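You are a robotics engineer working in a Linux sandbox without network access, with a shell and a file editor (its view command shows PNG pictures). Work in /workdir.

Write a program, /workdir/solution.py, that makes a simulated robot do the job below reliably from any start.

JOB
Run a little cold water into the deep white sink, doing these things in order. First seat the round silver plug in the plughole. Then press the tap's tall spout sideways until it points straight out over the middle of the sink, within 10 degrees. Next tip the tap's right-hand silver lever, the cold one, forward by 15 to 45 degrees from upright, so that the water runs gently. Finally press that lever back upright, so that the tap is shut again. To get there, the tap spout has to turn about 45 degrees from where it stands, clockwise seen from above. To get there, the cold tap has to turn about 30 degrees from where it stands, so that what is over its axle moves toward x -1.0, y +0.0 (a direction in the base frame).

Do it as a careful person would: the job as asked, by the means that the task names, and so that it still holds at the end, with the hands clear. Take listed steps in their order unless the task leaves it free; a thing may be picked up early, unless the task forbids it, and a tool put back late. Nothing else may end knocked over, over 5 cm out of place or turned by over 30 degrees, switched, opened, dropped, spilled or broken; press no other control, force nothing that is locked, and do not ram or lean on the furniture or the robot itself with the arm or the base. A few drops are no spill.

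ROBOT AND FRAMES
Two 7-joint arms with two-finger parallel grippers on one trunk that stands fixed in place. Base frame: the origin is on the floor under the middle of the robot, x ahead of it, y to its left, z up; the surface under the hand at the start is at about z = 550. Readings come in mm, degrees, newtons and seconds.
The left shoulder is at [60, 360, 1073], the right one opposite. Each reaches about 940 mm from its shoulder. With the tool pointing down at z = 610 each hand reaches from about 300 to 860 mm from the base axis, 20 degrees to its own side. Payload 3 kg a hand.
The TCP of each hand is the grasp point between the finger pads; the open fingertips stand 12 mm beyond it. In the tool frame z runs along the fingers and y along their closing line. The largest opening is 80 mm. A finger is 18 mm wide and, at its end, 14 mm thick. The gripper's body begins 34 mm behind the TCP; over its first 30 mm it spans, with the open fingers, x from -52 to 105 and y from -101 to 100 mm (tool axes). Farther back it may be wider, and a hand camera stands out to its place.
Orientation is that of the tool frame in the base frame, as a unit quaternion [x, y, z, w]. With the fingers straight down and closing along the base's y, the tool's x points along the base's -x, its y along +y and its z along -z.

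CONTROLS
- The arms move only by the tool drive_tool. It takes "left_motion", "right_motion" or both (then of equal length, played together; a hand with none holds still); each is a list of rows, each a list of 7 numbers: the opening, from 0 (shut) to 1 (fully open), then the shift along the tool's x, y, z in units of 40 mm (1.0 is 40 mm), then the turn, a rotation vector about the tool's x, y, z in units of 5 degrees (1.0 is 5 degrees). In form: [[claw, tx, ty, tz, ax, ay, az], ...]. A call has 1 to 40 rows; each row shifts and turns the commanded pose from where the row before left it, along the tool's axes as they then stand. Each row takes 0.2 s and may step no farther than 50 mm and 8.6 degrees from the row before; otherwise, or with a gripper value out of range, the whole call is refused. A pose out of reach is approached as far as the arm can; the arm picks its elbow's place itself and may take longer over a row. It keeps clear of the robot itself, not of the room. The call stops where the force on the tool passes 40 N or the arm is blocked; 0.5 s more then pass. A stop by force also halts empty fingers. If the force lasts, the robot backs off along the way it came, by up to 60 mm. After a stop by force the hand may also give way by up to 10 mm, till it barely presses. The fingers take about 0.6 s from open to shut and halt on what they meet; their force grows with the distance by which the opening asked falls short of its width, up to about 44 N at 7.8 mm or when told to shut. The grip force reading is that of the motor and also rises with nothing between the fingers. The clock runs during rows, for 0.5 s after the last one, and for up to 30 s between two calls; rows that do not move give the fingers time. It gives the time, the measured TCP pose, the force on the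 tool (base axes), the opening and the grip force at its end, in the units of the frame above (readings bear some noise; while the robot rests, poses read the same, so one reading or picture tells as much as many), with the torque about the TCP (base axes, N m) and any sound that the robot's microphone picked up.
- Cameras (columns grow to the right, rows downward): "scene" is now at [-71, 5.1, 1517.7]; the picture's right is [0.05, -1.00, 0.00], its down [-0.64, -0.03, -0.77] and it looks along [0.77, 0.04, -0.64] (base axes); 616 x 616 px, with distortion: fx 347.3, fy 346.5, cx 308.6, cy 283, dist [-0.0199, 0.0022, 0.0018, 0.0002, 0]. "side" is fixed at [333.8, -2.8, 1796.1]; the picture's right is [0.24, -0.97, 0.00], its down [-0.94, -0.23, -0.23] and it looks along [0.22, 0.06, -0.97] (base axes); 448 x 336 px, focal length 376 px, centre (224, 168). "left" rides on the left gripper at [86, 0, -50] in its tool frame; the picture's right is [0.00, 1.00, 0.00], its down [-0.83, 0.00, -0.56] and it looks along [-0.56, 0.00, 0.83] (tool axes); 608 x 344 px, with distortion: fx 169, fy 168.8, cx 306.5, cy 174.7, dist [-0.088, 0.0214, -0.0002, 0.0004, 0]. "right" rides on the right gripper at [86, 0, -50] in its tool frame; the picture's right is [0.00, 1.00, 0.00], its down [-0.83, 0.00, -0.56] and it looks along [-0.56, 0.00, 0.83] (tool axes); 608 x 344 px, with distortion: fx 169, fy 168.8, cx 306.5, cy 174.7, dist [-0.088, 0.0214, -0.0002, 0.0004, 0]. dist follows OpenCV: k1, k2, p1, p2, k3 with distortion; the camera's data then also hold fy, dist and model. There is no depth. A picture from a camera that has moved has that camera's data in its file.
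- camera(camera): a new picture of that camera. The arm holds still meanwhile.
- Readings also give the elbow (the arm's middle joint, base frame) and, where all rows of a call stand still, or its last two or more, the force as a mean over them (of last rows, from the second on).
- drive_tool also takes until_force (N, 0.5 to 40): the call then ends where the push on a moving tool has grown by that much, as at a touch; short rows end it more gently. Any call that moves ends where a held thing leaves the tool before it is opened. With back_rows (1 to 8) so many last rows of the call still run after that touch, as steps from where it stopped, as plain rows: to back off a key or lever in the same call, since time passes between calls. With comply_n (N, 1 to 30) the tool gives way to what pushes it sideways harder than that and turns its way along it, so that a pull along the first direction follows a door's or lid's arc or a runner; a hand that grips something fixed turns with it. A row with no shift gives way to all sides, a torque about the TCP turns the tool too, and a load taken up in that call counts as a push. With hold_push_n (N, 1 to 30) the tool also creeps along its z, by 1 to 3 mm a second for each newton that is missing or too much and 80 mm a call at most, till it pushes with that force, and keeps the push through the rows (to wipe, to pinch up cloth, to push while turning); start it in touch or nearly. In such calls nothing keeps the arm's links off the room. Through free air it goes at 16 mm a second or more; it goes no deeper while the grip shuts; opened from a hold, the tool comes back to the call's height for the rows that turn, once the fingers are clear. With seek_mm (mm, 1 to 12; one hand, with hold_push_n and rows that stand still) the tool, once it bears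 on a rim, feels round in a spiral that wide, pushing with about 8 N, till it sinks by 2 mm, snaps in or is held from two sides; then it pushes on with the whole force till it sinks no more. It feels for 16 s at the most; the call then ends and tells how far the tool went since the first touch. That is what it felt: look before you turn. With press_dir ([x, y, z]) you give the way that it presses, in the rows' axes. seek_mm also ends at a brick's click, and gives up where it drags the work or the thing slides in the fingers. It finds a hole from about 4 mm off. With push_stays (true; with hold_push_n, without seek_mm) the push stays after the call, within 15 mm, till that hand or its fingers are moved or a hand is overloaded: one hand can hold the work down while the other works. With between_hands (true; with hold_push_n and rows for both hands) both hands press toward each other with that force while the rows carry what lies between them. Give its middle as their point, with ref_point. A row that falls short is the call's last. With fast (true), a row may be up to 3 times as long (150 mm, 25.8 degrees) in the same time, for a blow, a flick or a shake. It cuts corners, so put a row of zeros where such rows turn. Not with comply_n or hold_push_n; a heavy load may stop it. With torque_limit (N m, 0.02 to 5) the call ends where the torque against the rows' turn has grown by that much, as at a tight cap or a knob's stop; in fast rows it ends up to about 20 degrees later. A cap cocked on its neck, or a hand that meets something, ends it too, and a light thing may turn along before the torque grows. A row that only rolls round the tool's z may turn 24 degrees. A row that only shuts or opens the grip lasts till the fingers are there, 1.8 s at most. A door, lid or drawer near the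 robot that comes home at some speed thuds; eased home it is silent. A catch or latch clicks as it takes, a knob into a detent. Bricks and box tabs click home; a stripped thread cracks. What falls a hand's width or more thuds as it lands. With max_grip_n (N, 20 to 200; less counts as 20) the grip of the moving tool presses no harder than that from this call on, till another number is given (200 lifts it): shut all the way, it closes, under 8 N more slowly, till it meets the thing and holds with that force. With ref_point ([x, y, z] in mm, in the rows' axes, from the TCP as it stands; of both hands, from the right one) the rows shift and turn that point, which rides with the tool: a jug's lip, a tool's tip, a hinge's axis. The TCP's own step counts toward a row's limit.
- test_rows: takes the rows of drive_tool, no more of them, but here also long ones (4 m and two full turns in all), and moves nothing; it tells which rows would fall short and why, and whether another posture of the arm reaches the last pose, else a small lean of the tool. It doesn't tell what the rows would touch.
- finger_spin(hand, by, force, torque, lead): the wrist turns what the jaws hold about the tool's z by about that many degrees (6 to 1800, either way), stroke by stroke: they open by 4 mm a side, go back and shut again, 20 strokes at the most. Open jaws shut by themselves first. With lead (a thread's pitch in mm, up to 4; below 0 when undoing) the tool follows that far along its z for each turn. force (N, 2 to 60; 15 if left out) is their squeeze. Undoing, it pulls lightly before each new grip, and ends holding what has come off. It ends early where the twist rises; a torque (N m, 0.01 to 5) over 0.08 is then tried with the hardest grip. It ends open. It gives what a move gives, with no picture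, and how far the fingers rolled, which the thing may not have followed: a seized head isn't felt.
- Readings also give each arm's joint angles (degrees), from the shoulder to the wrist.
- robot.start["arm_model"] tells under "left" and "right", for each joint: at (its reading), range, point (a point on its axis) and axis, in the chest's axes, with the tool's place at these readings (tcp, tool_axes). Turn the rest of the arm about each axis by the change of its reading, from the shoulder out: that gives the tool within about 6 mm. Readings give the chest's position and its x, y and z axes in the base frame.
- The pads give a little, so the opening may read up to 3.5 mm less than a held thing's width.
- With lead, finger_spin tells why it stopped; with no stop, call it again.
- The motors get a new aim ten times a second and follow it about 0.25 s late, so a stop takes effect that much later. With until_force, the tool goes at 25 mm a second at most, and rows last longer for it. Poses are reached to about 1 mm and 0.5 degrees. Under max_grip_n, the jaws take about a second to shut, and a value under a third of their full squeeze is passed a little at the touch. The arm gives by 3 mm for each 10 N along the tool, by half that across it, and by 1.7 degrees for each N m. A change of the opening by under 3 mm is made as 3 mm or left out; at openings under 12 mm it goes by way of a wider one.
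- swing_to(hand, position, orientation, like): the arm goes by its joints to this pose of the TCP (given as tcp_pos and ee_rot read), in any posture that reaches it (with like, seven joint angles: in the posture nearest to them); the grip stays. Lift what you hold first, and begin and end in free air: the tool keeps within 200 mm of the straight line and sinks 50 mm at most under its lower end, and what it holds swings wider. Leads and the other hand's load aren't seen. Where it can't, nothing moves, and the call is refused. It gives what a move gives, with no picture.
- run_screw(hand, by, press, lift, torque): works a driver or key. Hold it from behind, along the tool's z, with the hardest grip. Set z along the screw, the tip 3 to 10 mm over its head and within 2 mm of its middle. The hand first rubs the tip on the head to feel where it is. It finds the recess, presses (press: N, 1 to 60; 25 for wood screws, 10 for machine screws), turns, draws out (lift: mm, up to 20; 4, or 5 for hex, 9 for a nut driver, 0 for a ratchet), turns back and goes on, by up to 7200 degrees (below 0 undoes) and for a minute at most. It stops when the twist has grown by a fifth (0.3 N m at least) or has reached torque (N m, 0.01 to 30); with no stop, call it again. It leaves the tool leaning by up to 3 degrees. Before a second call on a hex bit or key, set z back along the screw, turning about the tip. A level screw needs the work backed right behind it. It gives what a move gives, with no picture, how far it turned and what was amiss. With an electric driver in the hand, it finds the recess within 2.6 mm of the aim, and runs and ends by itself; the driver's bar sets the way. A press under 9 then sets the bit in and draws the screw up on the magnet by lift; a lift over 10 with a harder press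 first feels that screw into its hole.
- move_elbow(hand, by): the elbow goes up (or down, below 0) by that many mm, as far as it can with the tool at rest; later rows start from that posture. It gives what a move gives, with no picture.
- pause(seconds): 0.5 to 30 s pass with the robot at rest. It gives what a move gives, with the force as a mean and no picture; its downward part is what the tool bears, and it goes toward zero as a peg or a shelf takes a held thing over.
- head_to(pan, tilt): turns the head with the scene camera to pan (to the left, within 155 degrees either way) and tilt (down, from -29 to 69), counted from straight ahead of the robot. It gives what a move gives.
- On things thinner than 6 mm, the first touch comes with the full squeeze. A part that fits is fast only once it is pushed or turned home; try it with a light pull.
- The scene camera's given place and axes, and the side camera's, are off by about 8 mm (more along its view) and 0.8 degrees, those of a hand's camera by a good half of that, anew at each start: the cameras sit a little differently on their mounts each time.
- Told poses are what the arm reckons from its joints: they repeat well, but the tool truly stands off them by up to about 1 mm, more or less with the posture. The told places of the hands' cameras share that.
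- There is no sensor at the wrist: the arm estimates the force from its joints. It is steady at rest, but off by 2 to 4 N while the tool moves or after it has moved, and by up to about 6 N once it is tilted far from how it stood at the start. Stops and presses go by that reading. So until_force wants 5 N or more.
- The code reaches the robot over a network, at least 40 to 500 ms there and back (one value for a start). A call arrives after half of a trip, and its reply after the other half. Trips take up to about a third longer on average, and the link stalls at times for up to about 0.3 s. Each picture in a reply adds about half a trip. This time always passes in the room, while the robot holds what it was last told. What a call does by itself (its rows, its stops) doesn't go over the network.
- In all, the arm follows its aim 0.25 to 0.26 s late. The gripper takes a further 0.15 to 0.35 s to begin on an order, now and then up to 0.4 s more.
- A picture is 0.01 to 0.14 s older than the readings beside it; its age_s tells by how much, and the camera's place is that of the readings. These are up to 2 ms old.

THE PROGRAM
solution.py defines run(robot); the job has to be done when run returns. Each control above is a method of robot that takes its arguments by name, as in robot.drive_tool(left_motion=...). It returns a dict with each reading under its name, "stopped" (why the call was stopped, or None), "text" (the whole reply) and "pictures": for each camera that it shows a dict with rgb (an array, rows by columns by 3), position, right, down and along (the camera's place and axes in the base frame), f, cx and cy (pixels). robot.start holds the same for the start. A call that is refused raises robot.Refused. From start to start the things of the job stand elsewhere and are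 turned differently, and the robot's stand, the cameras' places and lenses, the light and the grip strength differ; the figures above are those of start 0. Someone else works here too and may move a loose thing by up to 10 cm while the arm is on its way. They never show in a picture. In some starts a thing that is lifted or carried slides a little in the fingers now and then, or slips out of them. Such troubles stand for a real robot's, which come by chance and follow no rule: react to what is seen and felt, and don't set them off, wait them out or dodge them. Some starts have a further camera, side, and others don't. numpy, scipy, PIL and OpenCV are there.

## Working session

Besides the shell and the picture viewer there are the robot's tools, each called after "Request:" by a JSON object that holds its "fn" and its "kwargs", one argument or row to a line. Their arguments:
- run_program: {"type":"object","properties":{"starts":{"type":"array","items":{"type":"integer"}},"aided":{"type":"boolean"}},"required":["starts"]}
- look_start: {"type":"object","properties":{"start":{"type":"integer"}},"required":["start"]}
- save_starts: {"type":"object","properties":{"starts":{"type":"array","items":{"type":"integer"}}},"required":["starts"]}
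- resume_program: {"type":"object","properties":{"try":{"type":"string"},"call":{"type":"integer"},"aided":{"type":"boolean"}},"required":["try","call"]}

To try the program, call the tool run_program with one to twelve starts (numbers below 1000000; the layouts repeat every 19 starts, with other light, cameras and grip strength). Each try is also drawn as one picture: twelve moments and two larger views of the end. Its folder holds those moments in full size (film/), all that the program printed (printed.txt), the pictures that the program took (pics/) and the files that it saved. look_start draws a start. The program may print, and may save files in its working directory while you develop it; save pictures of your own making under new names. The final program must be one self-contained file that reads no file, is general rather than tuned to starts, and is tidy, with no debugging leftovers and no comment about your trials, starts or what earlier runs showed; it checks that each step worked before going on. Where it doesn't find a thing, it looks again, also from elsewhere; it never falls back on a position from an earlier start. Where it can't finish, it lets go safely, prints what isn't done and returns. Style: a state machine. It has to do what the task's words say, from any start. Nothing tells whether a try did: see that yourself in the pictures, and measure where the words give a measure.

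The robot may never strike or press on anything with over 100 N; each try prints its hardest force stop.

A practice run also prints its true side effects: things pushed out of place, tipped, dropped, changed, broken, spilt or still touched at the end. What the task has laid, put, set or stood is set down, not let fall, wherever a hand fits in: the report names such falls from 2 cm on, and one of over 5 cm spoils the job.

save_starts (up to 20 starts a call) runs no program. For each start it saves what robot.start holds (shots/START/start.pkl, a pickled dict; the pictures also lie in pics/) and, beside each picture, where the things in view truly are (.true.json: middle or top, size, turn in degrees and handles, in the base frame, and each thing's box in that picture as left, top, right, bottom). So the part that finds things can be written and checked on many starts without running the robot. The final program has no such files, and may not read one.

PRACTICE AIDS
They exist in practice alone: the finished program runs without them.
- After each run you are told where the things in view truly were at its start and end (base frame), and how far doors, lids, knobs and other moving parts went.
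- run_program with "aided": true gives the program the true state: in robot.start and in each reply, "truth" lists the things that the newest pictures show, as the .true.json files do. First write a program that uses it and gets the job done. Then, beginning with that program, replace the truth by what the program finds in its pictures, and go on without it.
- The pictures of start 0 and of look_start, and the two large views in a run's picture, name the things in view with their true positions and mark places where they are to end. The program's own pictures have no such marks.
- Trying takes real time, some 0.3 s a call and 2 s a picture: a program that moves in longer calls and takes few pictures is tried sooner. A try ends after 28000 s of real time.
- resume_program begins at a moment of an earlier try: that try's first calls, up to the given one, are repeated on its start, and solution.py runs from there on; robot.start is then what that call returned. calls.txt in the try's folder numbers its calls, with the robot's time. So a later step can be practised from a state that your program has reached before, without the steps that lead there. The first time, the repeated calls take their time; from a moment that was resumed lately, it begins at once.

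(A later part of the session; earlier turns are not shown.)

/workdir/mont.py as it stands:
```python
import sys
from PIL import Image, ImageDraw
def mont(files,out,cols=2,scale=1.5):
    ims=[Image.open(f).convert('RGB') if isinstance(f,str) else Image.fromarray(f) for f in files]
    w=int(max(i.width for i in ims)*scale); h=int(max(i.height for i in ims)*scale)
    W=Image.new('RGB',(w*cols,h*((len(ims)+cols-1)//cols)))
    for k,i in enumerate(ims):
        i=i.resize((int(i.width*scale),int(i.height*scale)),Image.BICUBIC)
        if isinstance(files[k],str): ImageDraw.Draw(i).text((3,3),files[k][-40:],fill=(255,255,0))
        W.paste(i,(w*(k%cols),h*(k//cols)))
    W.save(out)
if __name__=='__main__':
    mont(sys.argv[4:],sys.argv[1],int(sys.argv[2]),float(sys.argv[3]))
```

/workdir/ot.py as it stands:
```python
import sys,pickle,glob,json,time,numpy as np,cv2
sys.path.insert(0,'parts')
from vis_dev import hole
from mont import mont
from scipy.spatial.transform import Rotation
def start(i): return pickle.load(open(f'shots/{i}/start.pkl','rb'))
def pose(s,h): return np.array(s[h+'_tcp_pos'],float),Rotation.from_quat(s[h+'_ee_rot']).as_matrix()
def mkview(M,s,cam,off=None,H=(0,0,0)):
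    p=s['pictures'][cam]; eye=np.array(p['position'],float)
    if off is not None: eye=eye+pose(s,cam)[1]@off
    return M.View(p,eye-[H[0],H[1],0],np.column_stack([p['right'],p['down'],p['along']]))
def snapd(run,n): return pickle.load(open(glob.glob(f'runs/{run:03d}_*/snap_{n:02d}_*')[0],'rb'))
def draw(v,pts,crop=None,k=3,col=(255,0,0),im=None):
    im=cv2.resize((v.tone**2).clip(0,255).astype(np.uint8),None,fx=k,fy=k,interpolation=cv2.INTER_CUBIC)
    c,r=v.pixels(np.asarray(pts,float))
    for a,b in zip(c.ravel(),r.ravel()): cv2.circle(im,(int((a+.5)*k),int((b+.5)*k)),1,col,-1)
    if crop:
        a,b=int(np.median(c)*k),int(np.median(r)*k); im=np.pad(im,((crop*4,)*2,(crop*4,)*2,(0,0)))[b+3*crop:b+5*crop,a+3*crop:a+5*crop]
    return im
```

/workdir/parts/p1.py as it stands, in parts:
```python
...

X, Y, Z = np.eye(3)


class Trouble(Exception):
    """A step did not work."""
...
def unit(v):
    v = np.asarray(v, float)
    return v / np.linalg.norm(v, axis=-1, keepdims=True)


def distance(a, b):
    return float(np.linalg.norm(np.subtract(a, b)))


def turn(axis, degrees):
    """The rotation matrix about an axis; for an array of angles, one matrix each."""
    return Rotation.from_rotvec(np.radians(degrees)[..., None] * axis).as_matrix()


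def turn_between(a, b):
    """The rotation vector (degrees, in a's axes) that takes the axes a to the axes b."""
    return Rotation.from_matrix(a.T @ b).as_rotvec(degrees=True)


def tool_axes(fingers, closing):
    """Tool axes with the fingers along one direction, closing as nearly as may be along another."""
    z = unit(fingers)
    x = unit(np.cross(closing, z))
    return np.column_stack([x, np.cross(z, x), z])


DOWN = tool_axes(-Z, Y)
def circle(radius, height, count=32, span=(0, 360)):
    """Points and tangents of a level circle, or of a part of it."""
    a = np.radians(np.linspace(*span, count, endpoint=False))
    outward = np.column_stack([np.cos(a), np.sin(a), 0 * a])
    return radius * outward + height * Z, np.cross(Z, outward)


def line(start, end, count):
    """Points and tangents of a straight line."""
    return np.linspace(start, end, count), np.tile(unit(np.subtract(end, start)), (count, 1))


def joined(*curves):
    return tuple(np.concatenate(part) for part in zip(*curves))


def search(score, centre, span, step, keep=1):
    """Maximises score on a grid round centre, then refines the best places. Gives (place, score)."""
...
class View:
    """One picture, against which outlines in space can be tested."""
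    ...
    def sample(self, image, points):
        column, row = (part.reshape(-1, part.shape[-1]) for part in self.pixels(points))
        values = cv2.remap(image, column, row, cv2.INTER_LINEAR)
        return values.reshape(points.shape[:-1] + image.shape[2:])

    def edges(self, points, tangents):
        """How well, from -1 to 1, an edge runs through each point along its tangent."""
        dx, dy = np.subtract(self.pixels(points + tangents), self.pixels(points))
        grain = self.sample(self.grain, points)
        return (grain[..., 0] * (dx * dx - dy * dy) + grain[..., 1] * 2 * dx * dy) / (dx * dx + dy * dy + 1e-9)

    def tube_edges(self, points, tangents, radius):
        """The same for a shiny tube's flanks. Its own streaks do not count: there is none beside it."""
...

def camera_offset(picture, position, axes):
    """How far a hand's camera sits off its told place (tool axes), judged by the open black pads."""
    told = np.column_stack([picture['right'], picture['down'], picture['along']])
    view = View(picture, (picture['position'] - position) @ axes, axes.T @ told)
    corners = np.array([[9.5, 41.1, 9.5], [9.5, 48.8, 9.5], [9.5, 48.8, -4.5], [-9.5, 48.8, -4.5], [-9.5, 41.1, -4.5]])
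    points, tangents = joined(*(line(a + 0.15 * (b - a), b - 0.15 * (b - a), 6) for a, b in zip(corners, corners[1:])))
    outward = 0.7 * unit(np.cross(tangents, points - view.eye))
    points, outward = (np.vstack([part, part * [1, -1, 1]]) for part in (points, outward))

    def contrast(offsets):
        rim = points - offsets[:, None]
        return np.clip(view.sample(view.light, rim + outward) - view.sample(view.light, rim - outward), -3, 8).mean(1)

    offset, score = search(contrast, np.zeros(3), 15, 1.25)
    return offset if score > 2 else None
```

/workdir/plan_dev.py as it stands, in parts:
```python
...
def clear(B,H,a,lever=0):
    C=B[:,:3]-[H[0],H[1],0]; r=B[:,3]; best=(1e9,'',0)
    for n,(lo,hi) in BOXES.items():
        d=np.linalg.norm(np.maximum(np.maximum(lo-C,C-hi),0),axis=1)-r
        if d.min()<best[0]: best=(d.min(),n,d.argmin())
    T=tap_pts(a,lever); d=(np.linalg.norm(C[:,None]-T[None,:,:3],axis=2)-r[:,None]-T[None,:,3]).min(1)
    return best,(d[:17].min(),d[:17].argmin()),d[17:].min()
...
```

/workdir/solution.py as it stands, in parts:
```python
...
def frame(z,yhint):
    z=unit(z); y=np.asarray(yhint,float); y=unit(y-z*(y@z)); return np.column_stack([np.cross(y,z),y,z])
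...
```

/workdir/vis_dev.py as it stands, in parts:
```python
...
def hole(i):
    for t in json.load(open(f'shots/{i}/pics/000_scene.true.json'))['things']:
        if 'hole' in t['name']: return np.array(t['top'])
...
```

```bash
cd /workdir && cat > parts/p2.py <<'EOF'


# ---------------------------------------------------------------- the things of the job

FLOOR_Z, RIM_Z, LEDGE_FRONT = 550.0, 860.0, 205.0
SINK_OUTLINE = joined(
    *(line([-230, y, RIM_Z], [170, y, RIM_Z], 14) for y in (-279, -270, 272, 280)),
    *(line([220, y, RIM_Z], [310, y, RIM_Z], 6) for y in (-276, 276)),
    *(line([x, -240, RIM_Z], [x, 240, RIM_Z], 16) for x in (-265, 208, 319)))
DRAIN_EDGES = joined(circle(20.5, FLOOR_Z + 1, 24), circle(30.5, FLOOR_Z + 1, 24))
DRAIN_RING, DRAIN_SURROUND = circle(25.5, FLOOR_Z + 1, 16)[0], circle(54, FLOOR_Z, 16)[0]

KNOB_WIDTH, KNOB_HEIGHT = 20.0, 23.0
PLUG_OUTLINE = joined(circle(34.5, 1.5, 40), circle(9.5, 24, 12))

TAP_PLACE = np.array([272.0, 0.0, 0.0])
ARCH_RADIUS, ARCH_Z, NOZZLE_Z, SPOUT_RADIUS = 95.0, 1111.0, 1062.0, 11.5
AXLE_Z, LEVER_RADIUS = 910.0, 6.0
BLUE_CAP = np.array([0.0, -71.0, AXLE_Z])
COLD_LEVER = line([0, -68, 24], [0, -75.2, 78], 14)

# The least scores at which a fit counts as having found its thing.
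SINK_SEEN, DRAIN_SEEN, PLUG_SEEN, SPOUT_SEEN, LEVER_SEEN = 0.3, 0.45, 0.36, 0.15, 0.15


def spout_line():
    """Points and tangents of the spout's centre line, from the tap's axis, as it points straight out."""
    a = np.radians(np.linspace(0, 180, 25))[:, None]
    arch = ARCH_Z * Z + ARCH_RADIUS * ((np.cos(a) - 1) * X + np.sin(a) * Z), np.cos(a) * Z - np.sin(a) * X
    out = -2 * ARCH_RADIUS * X
    return joined(line(960 * Z, (ARCH_Z - 12) * Z, 12), arch, line(out + (ARCH_Z - 12) * Z, out + NOZZLE_Z * Z, 4))


SPOUT = spout_line()


def level(places):
    """The first two numbers of each place as a level shift, ready to be added to a curve."""
    return places[:, None, :2] @ np.eye(2, 3)


def ring_darkness(view, shifts):
    """How much darker than the sink's floor the drain's black ring looks, up to 1."""
    ring, floor = (view.sample(view.light, curve + shifts) for curve in (DRAIN_RING, DRAIN_SURROUND))
    return np.clip((floor - ring) / (floor + 1), -0.5, 0.6).mean(1) * (ring > 0).all(1) / 0.6


def drain_score(view, shifts):
    return (ring_darkness(view, shifts) + view.edges(DRAIN_EDGES[0] + shifts, DRAIN_EDGES[1]).mean(1)) / 2


def fit_drain(view, near, span, step):
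    """Fits the plughole's x and y."""
    return search(lambda places: drain_score(view, level(places)), near, span, step, keep=5)


def fit_sink(views, near, span, step):
    """Fits the sink's x, y and yaw."""
    def score(places):
        spin, shifts = turn(Z, -places[:, 2]), level(places)
        points, tangents = SINK_OUTLINE[0] @ spin + shifts, SINK_OUTLINE[1] @ spin
        return np.mean([0.7 * v.edges(points, tangents).mean(1) + 0.3 * drain_score(v, shifts) for v in views], 0)

    return search(score, near, span, step, keep=2)


def fit_plug(view, near, span, step, away_from=None):
    """Fits the middle of an upright plug's foot, leaving out what lies round away_from."""
    def score(feet):
        values = view.edges(PLUG_OUTLINE[0] + feet[:, None], PLUG_OUTLINE[1]).mean(1)
        if away_from is not None:
            values[np.linalg.norm((feet - away_from)[:, :2], axis=1) < 40] = -1
        return values

    return search(score, near, span, step, keep=5)


def fit_spout(views, near, span, step):
    """Fits the x and y of the tap's axis, and the spout's angle anticlockwise from straight out."""
    def score(places):
        spin = turn(Z, -places[:, 2])
        points, tangents = SPOUT[0] @ spin + level(places), SPOUT[1] @ spin
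        return np.mean([view.tube_edges(points, tangents, SPOUT_RADIUS).mean(1) for view in views], 0)

    return search(score, near, span, step, keep=3)


def find_tap_by_cap(view, near):
    """The tap's place by the blue cap on the cold lever's hub, or None."""
    shifts = np.array(list(itertools.product(range(-24, 25), range(-30, 31), [0])))
    red, green, blue = view.sample(view.tone, near + BLUE_CAP + shifts[None])[0].T
    blueness = blue - np.maximum(red, green)
    weights = np.maximum(blueness - (blueness.max() + np.median(blueness)) / 2, 0)
    if blueness.max() - np.median(blueness) < 1.5 or not 40 < np.count_nonzero(weights) < 600:
        return None
    return near + weights @ shifts / weights.sum()


def fit_lever(view, tap):
    """Fits the cold lever's forward lean."""
    def score(leans):
        spin = turn(Y, leans[:, 0])
        return view.tube_edges(COLD_LEVER[0] @ spin + tap + AXLE_Z * Z, COLD_LEVER[1] @ spin, LEVER_RADIUS).mean(1)

    return search(score, [40.0], 48, 1, keep=3)
EOF
cat > parts/p3.py <<'EOF'


# ---------------------------------------------------------------- keeping clear

class Room:
    """What the arms have to keep clear of."""

    BOXES = np.array([
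        [[-290, -285, 530], [-262, 285, RIM_Z]],        # the sink's front
        [[-290, 262, 530], [220, 285, RIM_Z]],          # its left side
        [[-290, -285, 530], [220, -262, RIM_Z]],        # its right side
        [[200, -280, 530], [322, 280, RIM_Z]],          # its back and ledge
        [[500, -2000, 0], [600, 2000, 3000]],           # the wall
        [[25, -2000, 0], [500, -297, 912]],             # the worktop
        [[60, -700, 900], [250, -355, 1025]],           # the mangle's board
        [[240, -760, 900], [375, -325, 1172]],          # the mangle
        [[105, 285, 1370], [500, 1200, 1470]],          # the airer
        [[200, 400, 1170], [420, 1200, 1440]],          # its towels
        [[280, -630, 1490], [500, -380, 1800]]])        # the peg hanger

    def __init__(self):
        self.tap = TAP_PLACE
        self.spout = None

    def tap_balls(self):
        """Centres and radii of balls that wrap the tap; the spout is left out while its angle is None."""
        parts = [(line(870 * Z, 940 * Z, 8)[0], 23), (line(950 * Z, ARCH_Z * Z, 16)[0], 13),
                 (line([0, -64, AXLE_Z], [0, 64, AXLE_Z], 12)[0], 12),
                 *((line([0, 66 * side, 920], [0, 76 * side, 990], 10)[0], 7) for side in (-1, 1))]
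        if self.spout is not None:
            parts.append((SPOUT[0] @ turn(Z, -self.spout), 14))
        return joined(*((points + self.tap, np.full(len(points), radius)) for points, radius in parts))

    def clearance(self, centres, radii):
        """The least gap between some balls and the room."""
        outside = np.maximum(self.BOXES[:, 0] - centres[:, None], centres[:, None] - self.BOXES[:, 1])
        to_boxes = np.linalg.norm(np.maximum(outside, 0), axis=2).min(1)
        tap_centres, tap_radii = self.tap_balls()
        to_tap = (np.linalg.norm(centres[:, None] - tap_centres, axis=2) - tap_radii).min(1)
        return float((np.minimum(to_boxes, to_tap) - radii).min())


class Arm:
    """An arm's kinematics and bulk, in the base frame."""

    HAND_BALLS = [*(([0, y, z], 34) for y in (-70, -35, 0, 35, 70) for z in (-66, -90)),
                  ([86, 0, -55], 26), ([50, 0, -80], 22),
                  ([0, 0, -119], 52), ([0, 0, -157], 50), ([0, 0, -207], 56), ([0, 0, -249], 48)]

    def __init__(self, start, side):
        model, chest = start['arm_model'][side], np.asarray(start['chest position'])
        self.at, self.range = np.array(model['at']), np.array(model['range'])
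        self.points, self.axes = np.array(model['point']) + chest, unit(model['axis'])
        self.tcp = np.array(model['tcp']) + chest
        self.tool = Rotation.from_matrix(np.transpose(model['tool_axes'])).as_matrix()
        self.forearm_side = 1 if side == 'right' else -1

    def forward(self, joints):
        """The tool's position and axes, and a point on each joint's axis with its direction."""
        spins = Rotation.from_rotvec(self.axes * (joints - self.at)[:, None], degrees=True).as_matrix()
        spin, shift, points, axes = np.eye(3), np.zeros(3), [], []
        for point, axis, own in zip(self.points, self.axes, spins):
            points.append(spin @ point + shift)
            axes.append(spin @ axis)
            spin = spin @ own
            shift = points[-1] - spin @ point
        return spin @ self.tcp + shift, spin @ self.tool, np.array(points), np.array(axes)

    def solve(self, joints, position, axes):
        """The nearest joint angles that give a pose, or None."""
        for _ in range(25):
            tcp, tool, points, directions = self.forward(joints)
            error = np.append((position - tcp) / 300, Rotation.from_matrix(axes @ tool.T).as_rotvec())
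            if np.abs(error).max() < 2e-3:
                return joints
            jacobian = np.hstack([np.cross(directions, tcp - points) / 300, directions]).T
            change = jacobian.T @ np.linalg.solve(jacobian @ jacobian.T + 1e-3 * np.eye(6), error)
            joints = np.clip(joints + np.degrees(change), self.range[:, 0] + 2, self.range[:, 1] - 2)
        return None

    def balls(self, joints):
        """Centres and radii of balls that wrap the arm and the hand, all but its fingers."""
        tcp, tool, points, axes = self.forward(joints)
        elbow, wrist = points[3], points[5]
        back, aside = axes[4] * np.sign(axes[4] @ (elbow - wrist)), self.forearm_side * axes[5]
        forearm = ((0, 0, 56), (0, 80, 52), (84, 80, 45), (134, 65, 45), (184, 35, 50), (244, 0, 56), (314, 0, 58), (384, 0, 60))
        balls = [(points[2], 62), (elbow + 45 * axes[3], 62), (elbow - 45 * axes[3], 62),
                 *((wrist + along * back + out * aside, radius) for along, out, radius in forearm),
                 *((tcp + tool @ place, radius) for place, radius in self.HAND_BALLS)]
        return tuple(np.array(part) for part in zip(*balls))


def steps(start, poses, stride, twist):
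    """The poses that lead from start through poses, at most stride mm and twist degrees apart."""
    for end in poses:
        spin = turn_between(start[1], end[1])
        count = max(1, int(np.ceil(max(distance(start[0], end[0]) / stride, np.linalg.norm(spin) / twist))))
        for part in np.arange(1, count + 1) / count:
            yield (start[0] + part * (end[0] - start[0]),
                   start[1] @ Rotation.from_rotvec(part * spin, degrees=True).as_matrix())
        start = end


# ---------------------------------------------------------------- the robot

class Rig:
    """The robot, commanded and read in the sink's frame. A pose is a pair of position and tool axes."""

    LEAST_GAP = 5.0

    def __init__(self, robot, room):
        self.robot, self.room, self.readings = robot, room, robot.start
        self.origin, self.axes = np.zeros(3), np.eye(3)
        self.arms = {side: Arm(robot.start, side) for side in HANDS}
        self.claw = dict.fromkeys(HANDS, 1.0)
        self.camera_offsets = {}

    def set_frame(self, x, y, yaw):
        self.origin, self.axes = np.array([x, y, 0.0]), turn(Z, yaw)

    def pose(self, side):
        position = np.asarray(self.readings[f'{side}_tcp_pos'], float)
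        axes = Rotation.from_quat(self.readings[f'{side}_ee_rot']).as_matrix()
        return (position - self.origin) @ self.axes, self.axes.T @ axes

    def opening(self, side):
        return self.readings[f'{side}_opening']

    def picture(self, camera):
        return self.robot.camera(camera=camera)['pictures'][camera]

    def view(self, camera, picture=None):
        """A new picture of a camera, or the given one. The first with open fingers calibrates a hand's."""
        picture = picture or self.picture(camera)
        eye = (np.asarray(picture['position']) - self.origin) @ self.axes
        axes = self.axes.T @ np.column_stack([picture['right'], picture['down'], picture['along']])
        if camera in HANDS:
            position, tool = self.pose(camera)
            if camera not in self.camera_offsets and self.opening(camera) > 79:
                offset, score = fit_camera_offset(View(picture, (eye - position) @ tool, tool.T @ axes))
                if score > PADS_SEEN:
                    self.camera_offsets[camera] = offset
            eye = eye + tool @ self.camera_offsets.get(camera, np.zeros(3))
        return View(picture, eye, axes)

    def gap_at(self, side, joints):
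        centres, radii = self.arms[side].balls(joints)
        return self.room.clearance((centres - self.origin) @ self.axes, radii)

    def gap_along(self, side, poses):
        """The least gap between arm and room on the way through poses; -inf where it is out of reach."""
        joints = np.array(self.readings[f'{side}_joint angles'], float)
        leaving, least = self.gap_at(side, joints) - 2, np.inf
        for position, axes in steps(self.pose(side), poses, 25, 6):
            joints = self.arms[side].solve(joints, self.origin + self.axes @ position, self.axes @ axes)
            if joints is None:
                return -np.inf
            gap = self.gap_at(side, joints)
            if gap < leaving or gap > 40:
                leaving, least = np.inf, min(least, gap)
        return least

    def drive(self, side, poses, stride, **options):
        """Drives a hand through poses, if the arm has room for it. Tells whether it was stopped."""
        if self.gap_along(side, poses) < self.LEAST_GAP:
            raise Trouble(f'the {side} arm has no clear way')
        rows, last = [], self.pose(side)
        for pose in steps(last, poses, stride, 7):
            shift, spin = (pose[0] - last[0]) @ last[1], turn_between(last[1], pose[1])
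            rows.append([self.claw[side], *(shift / 40).tolist(), *(spin / 5).tolist()])
            last = pose
        for first in range(0, len(rows), 40):
            self.readings = self.robot.drive_tool(**{f'{side}_motion': rows[first:first + 40]}, **options)
            if self.readings['stopped']:
                return True
        return False

    def move(self, side, *poses, stride=35, **options):
        """Moves a hand through free air and makes sure that it arrives."""
        for way, near_enough in ((poses, 2.5), (poses[-1:], 5.0)):
            if self.drive(side, way, stride, **options):
                raise Trouble(f'the {side} hand was stopped on its way')
            position, axes = self.pose(side)
            miss = max(distance(position, poses[-1][0]), 2 * np.linalg.norm(turn_between(axes, poses[-1][1])))
            if miss < near_enough:
                return
            if miss > 25:
                break
        raise Trouble(f'the {side} hand fell short of its aim')

    def set_claw(self, side, claw):
        self.claw[side] = claw
        self.readings = self.robot.drive_tool(**{f'{side}_motion': [[claw, 0, 0, 0, 0, 0, 0]] * 3})

    def turn_head(self, pan, tilt):
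        self.readings = self.robot.head_to(pan=pan, tilt=tilt)
EOF
cat > parts/p4.py <<'EOF'


# ---------------------------------------------------------------- the hands' poses

LEFT_REST = np.array([-60.0, 300.0, 1100.0]), DOWN
RIGHT_REST = np.array([-50.0, -330.0, 1250.0]), DOWN
PLUG_LOOKS = ([140, 170, 1020], [-80, 0, 930], [120, 60, 1000], [-40, 60, 820], [-40, -60, 820])
KNOB_CLAW, HOVER, DRAIN_LOOK_Z = 0.6, 55.0, FLOOR_Z + 125

FINGER_TO_SPOUT = 25.5
LEVER_AXES = tool_axes(turn(Z, 62) @ turn(Y, 43) @ X, -X)
BEHIND_LEVER, LEVER_OPEN, BEFORE_LEVER, LEVER_SHUT = 46.0, -14.0, -72.0, -22.0


def in_basin(position):
    return position[0] < LEDGE_FRONT and position[2] < RIM_Z


def left_way(start, goal):
    """Poses from start to goal that pass over the sink's rim where only one of them lies in the basin."""
    if in_basin(start[0]) == in_basin(goal[0]):
        return [goal]
    outer = goal if in_basin(start[0]) else start
    return [(np.array([np.clip(outer[0][0], -20, 70), np.clip(outer[0][1], -90, 90), RIM_Z + 75]), outer[1]), goal]


def grasp_axes(yaw, tilt):
    """Fingers down, tilted away from their camera, the hand turned about the vertical."""
    return turn(Z, yaw) @ turn(Y, -tilt) @ DOWN


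def spout_pose(tap, angle, aside, back=0.0):
    """Fingers square to the arch's outer bend, so far aside of it (to the left) and back from it."""
    spin = turn(Z, angle)
    outward, left = spin @ turn(Y, 50) @ -X, spin @ Y
    middle = tap + ARCH_Z * Z - ARCH_RADIUS * spin @ X
    return middle + (ARCH_RADIUS + back) * outward + aside * left, tool_axes(-outward, left)


def lever_pose(tap, x, back=0.0):
    """Fingers from above on the right, level with the cold lever's top and x behind its upright place."""
    return tap + [x, -74, 978] - back * LEVER_AXES[:, 2], LEVER_AXES


# ---------------------------------------------------------------- the job

class Job:
    """The state machine. Each state is a method that does one step, checks it and names the next state."""

    TRIES = 6

    def __init__(self, robot):
        self.room = Room()
        self.rig = Rig(robot, self.room)
        self.start_pictures = robot.start['pictures']
        self.drain = np.array([0.0, 0.0, FLOOR_Z + 1])
        self.plug = self.seat_axes = self.plug_from_tcp = None
        self.press_force = 12.0
        self.undone = ['seat the plug', 'turn the spout', 'open the cold tap', 'shut the cold tap']
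        self.after_trouble = {
            self.survey: self.survey,
            self.make_room: self.make_room,
            self.find_plug: self.find_plug,
            self.grasp_plug: self.find_plug,
            self.carry_plug: self.carry_plug,
            self.seat_plug: self.carry_plug,
            self.check_plug: self.find_plug,
            self.turn_spout: self.turn_spout,
            self.open_tap: self.open_tap,
            self.shut_tap: self.shut_tap}

    def run(self):
        state, visits = self.survey, Counter()
        while state and visits[state] < self.TRIES:
            visits[state] += 1
            try:
                state = state()
            except (Trouble, self.rig.robot.Refused) as trouble:
                print(f'{state.__name__}: {trouble}')
                state = self.after_trouble[state]
        self.leave()
        print('Not done: ' + ', '.join(self.undone) if self.undone else 'The job is done.')

    def tick_off(self, step, remark):
        if step in self.undone:
            self.undone.remove(step)
        print(remark)

    # ---- finding the sink

    def survey(self):
        rig = self.rig
        pictures, self.start_pictures = self.start_pictures, {}
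        if not pictures:
            pan, tilt = rig.readings['head pan, tilt']
            rig.turn_head(pan=-20 if pan > 0 else 20, tilt=35 if tilt > 45 else 55)
            pictures = {camera: rig.picture(camera) for camera in ('scene', *HANDS)}
        rig.set_frame(0, 0, 0)
        scene = rig.view('scene', pictures['scene'])
        drain, _ = fit_drain(scene, [550, 0], [350, 400], 5)
        rough, score = fit_sink([scene], [*drain, 0], [8, 8, 40], [8, 8, 1])
        if score < SINK_SEEN:
            raise Trouble('the sink is not in sight')
        sink, score = fit_sink([rig.view(side, pictures[side]) for side in HANDS], rough, [48, 48, 3], [4, 4, 1])
        rig.set_frame(*(sink if score > SINK_SEEN else rough))
        views = [rig.view(side, pictures[side]) for side in HANDS]
        (_, _, self.room.spout), _ = fit_spout(views, [*TAP_PLACE[:2], 0], [6, 6, 90], [3, 3, 2])
        self.plug = self.spot_plug(views[0])
        return self.make_room

    def make_room(self):
        """Takes the right hand out of the left one's way, and the left one down from under the airer."""
        rig = self.rig
        rig.move('right', RIGHT_REST)
        position, axes = rig.pose('left')
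        rig.move('left', (np.array([min(position[0], 140), min(position[1], 190), 1080]), axes))
        return self.find_plug if self.plug is None else self.grasp_plug

    # ---- the plug

    def move_left(self, pose):
        self.rig.move('left', *left_way(self.rig.pose('left'), pose))

    def raise_left(self):
        """Lifts the left hand straight up off the ledge or the sink's floor, if it is down there."""
        position, axes = self.rig.pose('left')
        missing = (FLOOR_Z if in_basin(position) else RIM_Z) + KNOB_HEIGHT + HOVER - position[2]
        if missing > 5:
            self.rig.move('left', (position + missing * Z, axes), stride=15)

    def holds_plug(self):
        return self.rig.claw['left'] == 0 and abs(self.rig.opening('left') - KNOB_WIDTH) < 4

    def spot_plug(self, view):
        """Where the plug stands, on the ledge or in the basin, or None."""
        drain_open = drain_score(view, level(self.drain[None]))[0] > DRAIN_SEEN
        fits = [fit_plug(view, [262, 0, RIM_Z], [54, 270, 0], 3, away_from=self.room.tap),
                fit_plug(view, [-32, 0, FLOOR_Z], [192, 228, 0], 3, away_from=self.drain if drain_open else None)]
        place, score = max(fits, key=lambda fit: fit[1])
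        return place if score > PLUG_SEEN else None

    def find_plug(self):
        rig = self.rig
        rig.set_claw('left', KNOB_CLAW)
        self.raise_left()
        for look in PLUG_LOOKS:
            self.move_left((np.array(look, float), DOWN))
            self.plug = self.spot_plug(rig.view('left'))
            if self.plug is not None:
                return self.grasp_plug
        raise Trouble('the plug is not in sight')

    def plan_grasp(self):
        """The tool axes at the plug and at the plughole: the plainest that leave the arm room."""
        start, knob = self.rig.pose('left'), self.plug + KNOB_HEIGHT * Z
        best = Rig.LEAST_GAP, None
        for yaw, tilt in GRASPS:
            axes, seat_axes = grasp_axes(yaw, tilt), grasp_axes(yaw if tilt < 12 else -90, tilt)
            above, over_drain = (knob + HOVER * Z, axes), (self.drain + 120 * Z, seat_axes)
            gap = self.rig.gap_along('left', [*left_way(start, above), (knob, axes), above, *left_way(above, over_drain),
                                              (self.drain + 15 * Z, seat_axes)])
            if gap > best[0]:
                best = gap, (axes, seat_axes)
            if gap > 18:
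                break
        if best[1] is None:
            raise Trouble('the hand has no room at the plug')
        return best[1]

    def grasp_plug(self):
        rig = self.rig
        axes, self.seat_axes = self.plan_grasp()
        rig.claw['left'] = KNOB_CLAW
        self.move_left((self.plug + (KNOB_HEIGHT + HOVER) * Z, axes))
        view = rig.view('left')
        plug, score = fit_plug(view, self.plug, [16, 16, 0], 1)
        if score < PLUG_SEEN:
            print('The plug is not where it was seen.')
            self.plug = self.spot_plug(view)
            return self.find_plug if self.plug is None else self.grasp_plug
        knob = plug + KNOB_HEIGHT * Z
        rig.move('left', (knob + 25 * Z, axes), (knob, axes), stride=5, until_force=12)
        rig.set_claw('left', 0)
        if not self.holds_plug():
            raise Trouble('the fingers missed the knob')
        return self.carry_plug

    def carry_plug(self):
        rig = self.rig
        self.raise_left()
        if self.holds_plug():
            self.move_left((np.append(self.drain[:2], DRAIN_LOOK_Z), self.seat_axes))
        if not self.holds_plug():
            print('The plug has left the fingers.')
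            return self.find_plug
        view = rig.view('left')
        drain, score = fit_drain(view, self.drain[:2], 30, 2)
        if score < DRAIN_SEEN:
            raise Trouble('the plughole is not in sight')
        self.drain = np.append(drain, self.drain[2])
        tcp = rig.pose('left')[0]
        plug, score = fit_plug(view, tcp - KNOB_HEIGHT * Z, [8, 8, 6], 1)
        self.plug_from_tcp = plug - tcp
        return self.seat_plug

    def seat_plug(self):
        rig = self.rig
        seated = self.drain - self.plug_from_tcp
        rig.move('left', (seated + 14 * Z, self.seat_axes), stride=15)
        if not self.holds_plug():
            return self.carry_plug
        if not rig.drive('left', [(seated - 18 * Z, self.seat_axes)], 1.0, until_force=22):
            raise Trouble('the plug met no seat')
        rig.set_claw('left', KNOB_CLAW)
        return self.check_plug

    def check_plug(self):
        self.raise_left()
        view = self.rig.view('left')
        self.plug, score = fit_plug(view, self.drain, [30, 30, 0], 1)
        if score < PLUG_SEEN:
            raise Trouble('the plug is not in sight')
        off = distance(self.plug, self.drain)
        if off > 4:
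            print(f'The plug lies {off:.0f} mm off the plughole.')
            return self.grasp_plug
        self.move_left(LEFT_REST)
        self.tick_off('seat the plug', f'The plug is seated, {off:.1f} mm from the middle.')
        return self.turn_spout

    # ---- the spout

    def look_at_spout(self):
        rig, room = self.rig, self.room
        for aside, back in ((-55, 120), (-90, 150), (-20, 160)):
            rig.move('right', spout_pose(room.tap, np.clip(room.spout, -15, 60), aside, back))
            (_, _, angle), score = fit_spout([rig.view('right')], [*room.tap[:2], 0], [6, 6, 90], [3, 3, 1.5])
            if score > SPOUT_SEEN:
                room.spout = angle
                return angle
        raise Trouble('the spout is not in sight')

    def turn_spout(self):
        rig, room = self.rig, self.room
        rig.claw['right'] = 0
        angle = self.look_at_spout()
        if abs(angle) < 5:
            self.tick_off('turn the spout', f'The spout points out over the sink, {angle:.0f} degrees off.')
            return self.open_tap
        side = -np.sign(angle)
        rig.move('right', spout_pose(room.tap, angle, 55 * side, 60), spout_pose(room.tap, angle, 55 * side), stride=20)
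        sweep = np.linspace(angle, 0, int(abs(angle) / 3) + 2)
        room.spout = None
        try:
            rig.drive('right', [spout_pose(room.tap, a, FINGER_TO_SPOUT * side) for a in sweep], 4.2)
        finally:
            position = rig.pose('right')[0]
            room.spout = min(sweep, key=lambda a: distance(spout_pose(room.tap, a, FINGER_TO_SPOUT * side)[0], position))
        rig.move('right', spout_pose(room.tap, room.spout, 55 * side), spout_pose(room.tap, room.spout, 55 * side, 60), stride=20)
        return self.turn_spout

    # ---- the cold lever

    def way_round_spout(self):
        return self.room.tap + [-150, -170, 1230], spout_pose(self.room.tap, 25, 0)[1]

    def at_lever(self):
        return self.rig.pose('right')[0][2] < ARCH_Z

    def leave_lever(self):
        """Draws the right hand back along its fingers, if they are beside the lever."""
        position, axes = self.rig.pose('right')
        depth = (position - lever_pose(self.room.tap, position[0] - self.room.tap[0], 55)[0]) @ axes[:, 2]
        if self.at_lever() and depth > 15:
            self.rig.move('right', (position - depth * axes[:, 2], axes), stride=12)

    def look_at_lever(self):
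        rig, room = self.rig, self.room
        self.leave_lever()
        if not self.at_lever():
            rig.move('right', self.way_round_spout(), lever_pose(room.tap, 0, 130))
        for x, back in ((20, 60), (-10, 60), (40, 90)):
            rig.move('right', lever_pose(room.tap, x, back), stride=20)
            view = rig.view('right')
            tap = find_tap_by_cap(view, room.tap)
            if tap is not None:
                (lean,), score = fit_lever(view, tap)
                if score > LEVER_SEEN:
                    room.tap = tap
                    return lean
        raise Trouble('the cold lever is not in sight')

    def open_tap(self):
        rig = self.rig
        lean = self.look_at_lever()
        if lean > 20:
            if lean <= 45:
                self.tick_off('open the cold tap', f'The cold lever leans forward by {lean:.0f} degrees.')
            return self.shut_tap
        tap = self.room.tap
        rig.move('right', lever_pose(tap, BEHIND_LEVER, 50), lever_pose(tap, BEHIND_LEVER), stride=8)
        rig.drive('right', [lever_pose(tap, LEVER_OPEN)], 3)
        position, axes = rig.pose('right')
        rig.drive('right', [(position + 12 * X, axes)], 6)
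        return self.open_tap

    def shut_tap(self):
        rig, tap = self.rig, self.room.tap
        self.leave_lever()
        rig.move('right', lever_pose(tap, BEFORE_LEVER, 55), stride=20)
        rig.move('right', lever_pose(tap, BEFORE_LEVER), stride=8)
        rig.drive('right', [lever_pose(tap, LEVER_SHUT - 13)], 3)
        felt_stop = rig.drive('right', [lever_pose(tap, LEVER_SHUT + 14)], 0.8, until_force=self.press_force)
        position, axes = rig.pose('right')
        home = felt_stop and position[0] - tap[0] > LEVER_SHUT - 4
        rig.drive('right', [(position - 15 * X, axes)], 6)
        lean = self.look_at_lever()
        if not home or lean > 4:
            self.press_force = min(self.press_force + 8, 32)
            raise Trouble(f'the lever still leans by {lean:.0f} degrees')
        self.tick_off('shut the cold tap', 'The cold lever is upright again.')
        return None

    # ---- the end

    def leave(self):
        """Sets down what is still held and takes both hands clear."""
        for step in (self.set_plug_down, self.rest_right, self.rest_left):
            try:
                step()
            except (Trouble, self.rig.robot.Refused) as trouble:
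                print(f'{step.__name__}: {trouble}')

    def set_plug_down(self):
        if self.holds_plug():
            position, axes = self.rig.pose('left')
            below = RIM_Z if position[0] > LEDGE_FRONT else FLOOR_Z
            self.rig.drive('left', [(np.append(position[:2], below + 10), axes)], 4, until_force=8)
            self.rig.set_claw('left', KNOB_CLAW)

    def rest_right(self):
        if self.at_lever():
            self.leave_lever()
            self.rig.move('right', lever_pose(self.room.tap, 0, 130), self.way_round_spout())

    def rest_left(self):
        if self.rig.pose('left')[0][2] < LEFT_REST[0][2] - 50 and not self.holds_plug():
            self.raise_left()
            self.move_left(LEFT_REST)


def run(robot):
    Job(robot).run()
EOF
python - <<'EOF'
s=open('/workdir/parts/p1.py').read()
s=s.replace("X, Y, Z = np.eye(3)\n","X, Y, Z = np.eye(3)\nHANDS = 'left', 'right'\n")
a=s.index('def camera_offset'); b=s.index('    corners =')
s=s[:a]+'''def fit_camera_offset(view):
    """Fits how far a hand's camera sits off its told place, by the open black pads. All in the tool's frame."""
'''+s[b:]
s=s.replace("""    offset, score = search(contrast, np.zeros(3), 15, 1.25)
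    return offset if score > 2 else None
""","""    return search(contrast, np.zeros(3), 15, 1.25)
""")
open('/workdir/parts/p1.py','w').write(s)
s=open('/workdir/parts/p2.py').read()
s=s.replace("SINK_SEEN, DRAIN_SEEN, PLUG_SEEN, SPOUT_SEEN, LEVER_SEEN = 0.3,","PADS_SEEN, SINK_SEEN, DRAIN_SEEN, PLUG_SEEN, SPOUT_SEEN, LEVER_SEEN = 2.0, 0.3,")
open('/workdir/parts/p2.py','w').write(s)
s=open('/workdir/parts/p4.py').read()
s=s.replace("KNOB_CLAW, HOVER,","GRASPS = [(0, 0), (0, 8), (-30, 8), (-60, 8), (-90, 8), (-60, 16), (-90, 16), (-75, 25), (-90, 25), (0, 14), (-30, 16), (-45, 25)]\nKNOB_CLAW, HOVER,")
open('/workdir/parts/p4.py','w').write(s)
EOF
cat > devlog.py <<'EOF'


# ---- development logging
import pickle as _pk
_recs=[]
def _r(x):
    return np.round(np.asarray(x,float),1).tolist()
def _wrapfit(name):
    f=globals()[name]
    def g(*a,**k):
        o=f(*a,**k)
        print('   ',name,(_r(o[0]),round(o[1],2)) if isinstance(o,tuple) else (None if o is None else _r(o))); return o
    globals()[name]=g
for _n in [n for n in list(globals()) if n.startswith('fit_') or n.startswith('find_')]: _wrapfit(_n)
_drive=Rig.drive
def _d(self,side,poses,stride,**o):
    g=self.gap_along(side,poses); s=_drive(self,side,poses,stride,**o); L=self.readings
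    print('  ',side[0],'to',_r(poses[-1][0]),'at',_r(self.pose(side)[0]),'gap',_r(g),'t',L['time_s'],'F',L[side+'_wrist_force'],'op',L[side+'_opening'],'q',np.round(L[side+'_joint angles']).astype(int).tolist(),o or '',('STOP '+L['stopped'][:90]) if s else '',[k+':'+str(L[k]) for k in L if any(w in k for w in('sound','hear','click','thud'))] or '')
    return s
Rig.drive=_d
_view=Rig.view
def _v(self,camera,picture=None):
    tr=None
    if picture is None:
        rep=self.robot.camera(camera=camera); picture=rep['pictures'][camera]; tr=rep.get('truth')
    v=_view(self,camera,picture)
    import inspect
    rec=dict(tag=inspect.stack()[1].function,cam=camera,pic=picture,eye=v.eye,axes=v.axes,origin=self.origin,frame=self.axes,truth=tr,pose=self.pose(camera) if camera in HANDS else None)
    _recs.append(1); _pk.dump(rec,open(f'v{len(_recs):02d}_{rec["tag"]}.pkl','wb'))
    if tr: print('    TRUTH',len(_recs),[(t['name'],t['now'] if 'now' in t else _r((np.array(t.get('centre',t.get('top')))-self.origin)@self.axes),t.get('tilt','')) for t in tr if t['name'] in('plug','tap spout','cold tap','deep sink plug hole')])
    return v
Rig.view=_v
EOF
cat > mk.sh <<'EOF'
cat parts/p[1-9].py > sol.py
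if [ "$1" = dev ]; then cat sol.py devlog.py > solution.py; fi
if [ "$1" = final ]; then cp sol.py solution.py; fi
EOF
sh mk.sh
cat > fake.py <<'EOF'
# kinematic dry run: no physics, perception answered from the truth
from ot import *
import sol as M
from sol import *
class Fake:
    class Refused(Exception): pass
    def __init__(s,i):
        s.start=start(i); s.L=dict(s.start); s.arms={h:Arm(s.start,h) for h in HANDS}; s.marg=999
    def drive_tool(s,until_force=None,**k):
        (key,rows),=[x for x in k.items() if x[0].endswith('motion')]; h=key[:-7]; L=s.L=dict(s.L); L['stopped']=None
        p,R=pose(L,h); q=np.array(L[h+'_joint angles'],float)
        for r in rows:
            r=np.array(r); p=p+R@r[1:4]*40; R=R@Rotation.from_rotvec(r[4:]*5,degrees=True).as_matrix(); q=s.arms[h].solve(q,p,R)
            s.marg=min(s.marg,np.minimum(q-s.arms[h].range[:,0],s.arms[h].range[:,1]-q).min())
            if until_force and h=='left' and p[2]<573: L['stopped']='f'; break
            if until_force and h=='right' and p[0]>s.H[0]+272-22: L['stopped']='f'; break
        L[h+'_tcp_pos']=p; L[h+'_ee_rot']=Rotation.from_matrix(R).as_quat(); L[h+'_joint angles']=q; L[h+'_opening']=max(20,80*rows[-1][0]); return L
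def dry(i,plug=(269,220,860),verbose=False,H=None):
    f=Fake(i); f.H=H=hole(i) if H is None else H; j=Job(f); j.rig.set_frame(H[0],H[1],0); j.room.spout=45.; j.plug=np.array(plug,float); j.rig.view=lambda *a:None
    sp=iter([45,0]); lv=iter([0,30,0]); gaps={}
    M.fit_plug=lambda v,near,*a,**k:(np.array(near,float),1); M.fit_drain=lambda *a:(np.zeros(2),1); M.fit_spout=lambda *a:((272,0,next(sp)),1)
    M.find_tap_by_cap=lambda v,n:n; M.fit_lever=lambda *a:((next(lv),),1); j.tick_off=lambda *a:None
    d0=j.rig.drive
    def d(side,poses,stride,**o):
        g=j.rig.gap_along(side,poses); gaps[name]=min(gaps.get(name,999),g)
        if verbose: print(name,side,poses[-1][0].round(),round(g,1),np.round(f.L[side+'_joint angles']))
        return d0(side,poses,stride,**o)
    j.rig.drive=d; st=j.make_room; info=''
    try:
        while st:
            name=st.__name__; st=st()
            if name=='grasp_plug':
                R=j.rig.pose('left')[1]; info=f'yaw {np.degrees(np.arctan2(-R[0,1],R[1,1])):.0f} tilt {np.degrees(np.arccos(-R[2,2].clip(-1,1))):.0f}'
        name='leave'; j.leave()
    except Trouble as e: info+=f' FAIL {name} {e}'
    print(i,H[:2],plug,info,{k[:7]:round(min(max(v,-99),99)) for k,v in gaps.items()},'joint margin',round(f.marg))
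if __name__=='__main__':
    t=time.time()
    for i in range(19): dry(i)
    print(time.time()-t)
EOF
python fake.py
```

```text
0 [465.   0.] (269, 220, 860) yaw -0 tilt 0 FAIL open_tap the right arm has no clear way {'make_ro': 43, 'grasp_p': 35, 'carry_p': 25, 'seat_pl': 92, 'check_p': 91, 'turn_sp': 20, 'open_ta': 1} joint margin 23
1 [ 565. -100.] (269, 220, 860) yaw -0 tilt 8 FAIL open_tap the right arm has no clear way {'make_ro': 99, 'grasp_p': 35, 'carry_p': 29, 'seat_pl': 41, 'check_p': 45, 'turn_sp': 20, 'open_ta': 1} joint margin 24
2 [ 465. -100.] (269, 220, 860) yaw -0 tilt 0 FAIL open_tap the right arm has no clear way {'make_ro': 72, 'grasp_p': 34, 'carry_p': 25, 'seat_pl': 85, 'check_p': 86, 'turn_sp': 20, 'open_ta': 1} joint margin 29
3 [ 465. -100.] (269, 220, 860) yaw -0 tilt 0 FAIL open_tap the right arm has no clear way {'make_ro': 53, 'grasp_p': 35, 'carry_p': 25, 'seat_pl': 82, 'check_p': 83, 'turn_sp': 20, 'open_ta': 1} joint margin 29
4 [ 465. -100.] (269, 220, 860) yaw -0 tilt 0 FAIL open_tap the right arm has no clear way {'make_ro': 41, 'grasp_p': 34, 'carry_p': 25, 'seat_pl': 84, 'check_p': 85, 'turn_sp': 20, 'open_ta': 1} joint margin 29
5 [515.   0.] (269, 220, 860) yaw -0 tilt 0 FAIL open_tap the right arm has no clear way {'make_ro': 65, 'grasp_p': 34, 'carry_p': 25, 'seat_pl': 83, 'check_p': 84, 'turn_sp': 20, 'open_ta': 1} joint margin 31
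6 [465.   0.] (269, 220, 860) yaw -0 tilt 0 FAIL open_tap the right arm has no clear way {'make_ro': 44, 'grasp_p': 35, 'carry_p': 25, 'seat_pl': 92, 'check_p': 90, 'turn_sp': 20, 'open_ta': 1} joint margin 23
7 [515.  50.] (269, 220, 860) yaw -0 tilt 0 FAIL open_tap the right arm has no clear way {'make_ro': 61, 'grasp_p': 34, 'carry_p': 25, 'seat_pl': 87, 'check_p': 88, 'turn_sp': 20, 'open_ta': 1} joint margin 29
8 [565.   0.] (269, 220, 860) yaw -0 tilt 0 FAIL open_tap the right arm has no clear way {'make_ro': 58, 'grasp_p': 34, 'carry_p': 25, 'seat_pl': 76, 'check_p': 77, 'turn_sp': 20, 'open_ta': 1} joint margin 30
9 [465. -50.] (269, 220, 860) yaw -0 tilt 0 FAIL open_tap the right arm has no clear way {'make_ro': 77, 'grasp_p': 34, 'carry_p': 25, 'seat_pl': 88, 'check_p': 89, 'turn_sp': 20, 'open_ta': 1} joint margin 26
10 [465.   0.] (269, 220, 860) yaw -0 tilt 0 FAIL open_tap the right arm has no clear way {'make_ro': 44, 'grasp_p': 35, 'carry_p': 25, 'seat_pl': 91, 'check_p': 90, 'turn_sp': 20, 'open_ta': 1} joint margin 23
11 [ 515. -100.] (269, 220, 860) yaw -0 tilt 0 FAIL open_tap the right arm has no clear way {'make_ro': 99, 'grasp_p': 34, 'carry_p': 25, 'seat_pl': 76, 'check_p': 77, 'turn_sp': 20, 'open_ta': 1} joint margin 27
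12 [465.   0.] (269, 220, 860) yaw -0 tilt 0 FAIL open_tap the right arm has no clear way {'make_ro': 50, 'grasp_p': 34, 'carry_p': 25, 'seat_pl': 91, 'check_p': 90, 'turn_sp': 20, 'open_ta': 1} joint margin 23
13 [465.   0.] (269, 220, 860) yaw -0 tilt 0 FAIL open_tap the right arm has no clear way {'make_ro': 45, 'grasp_p': 35, 'carry_p': 25, 'seat_pl': 92, 'check_p': 90, 'turn_sp': 20, 'open_ta': 1} joint margin 23
14 [465.   0.] (269, 220, 860) yaw -0 tilt 0 FAIL open_tap the right arm has no clear way {'make_ro': 99, 'grasp_p': 34, 'carry_p': 25, 'seat_pl': 91, 'check_p': 90, 'turn_sp': 20, 'open_ta': 1} joint margin 23
15 [465.  50.] (269, 220, 860) yaw -0 tilt 0 FAIL open_tap the right arm has no clear way {'make_ro': 74, 'grasp_p': 34, 'carry_p': 25, 'seat_pl': 92, 'check_p': 90, 'turn_sp': 20, 'open_ta': 1} joint margin 21
16 [465.   0.] (269, 220, 860) yaw -0 tilt 0 FAIL open_tap the right arm has no clear way {'make_ro': 92, 'grasp_p': 34, 'carry_p': 25, 'seat_pl': 92, 'check_p': 90, 'turn_sp': 20, 'open_ta': 1} joint margin 23
17 [515.  50.] (269, 220, 860) yaw -0 tilt 0 FAIL open_tap the right arm has no clear way {'make_ro': 92, 'grasp_p': 34, 'carry_p': 25, 'seat_pl': 87, 'check_p': 88, 'turn_sp': 20, 'open_ta': 1} joint margin 29
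18 [515.  50.] (269, 220, 860) yaw 0 tilt 0 FAIL open_tap the right arm has no clear way {'make_ro': 99, 'grasp_p': 34, 'carry_p': 25, 'seat_pl': 88, 'check_p': 88, 'turn_sp': 20, 'open_ta': 1} joint margin 29
6.790019989013672
```

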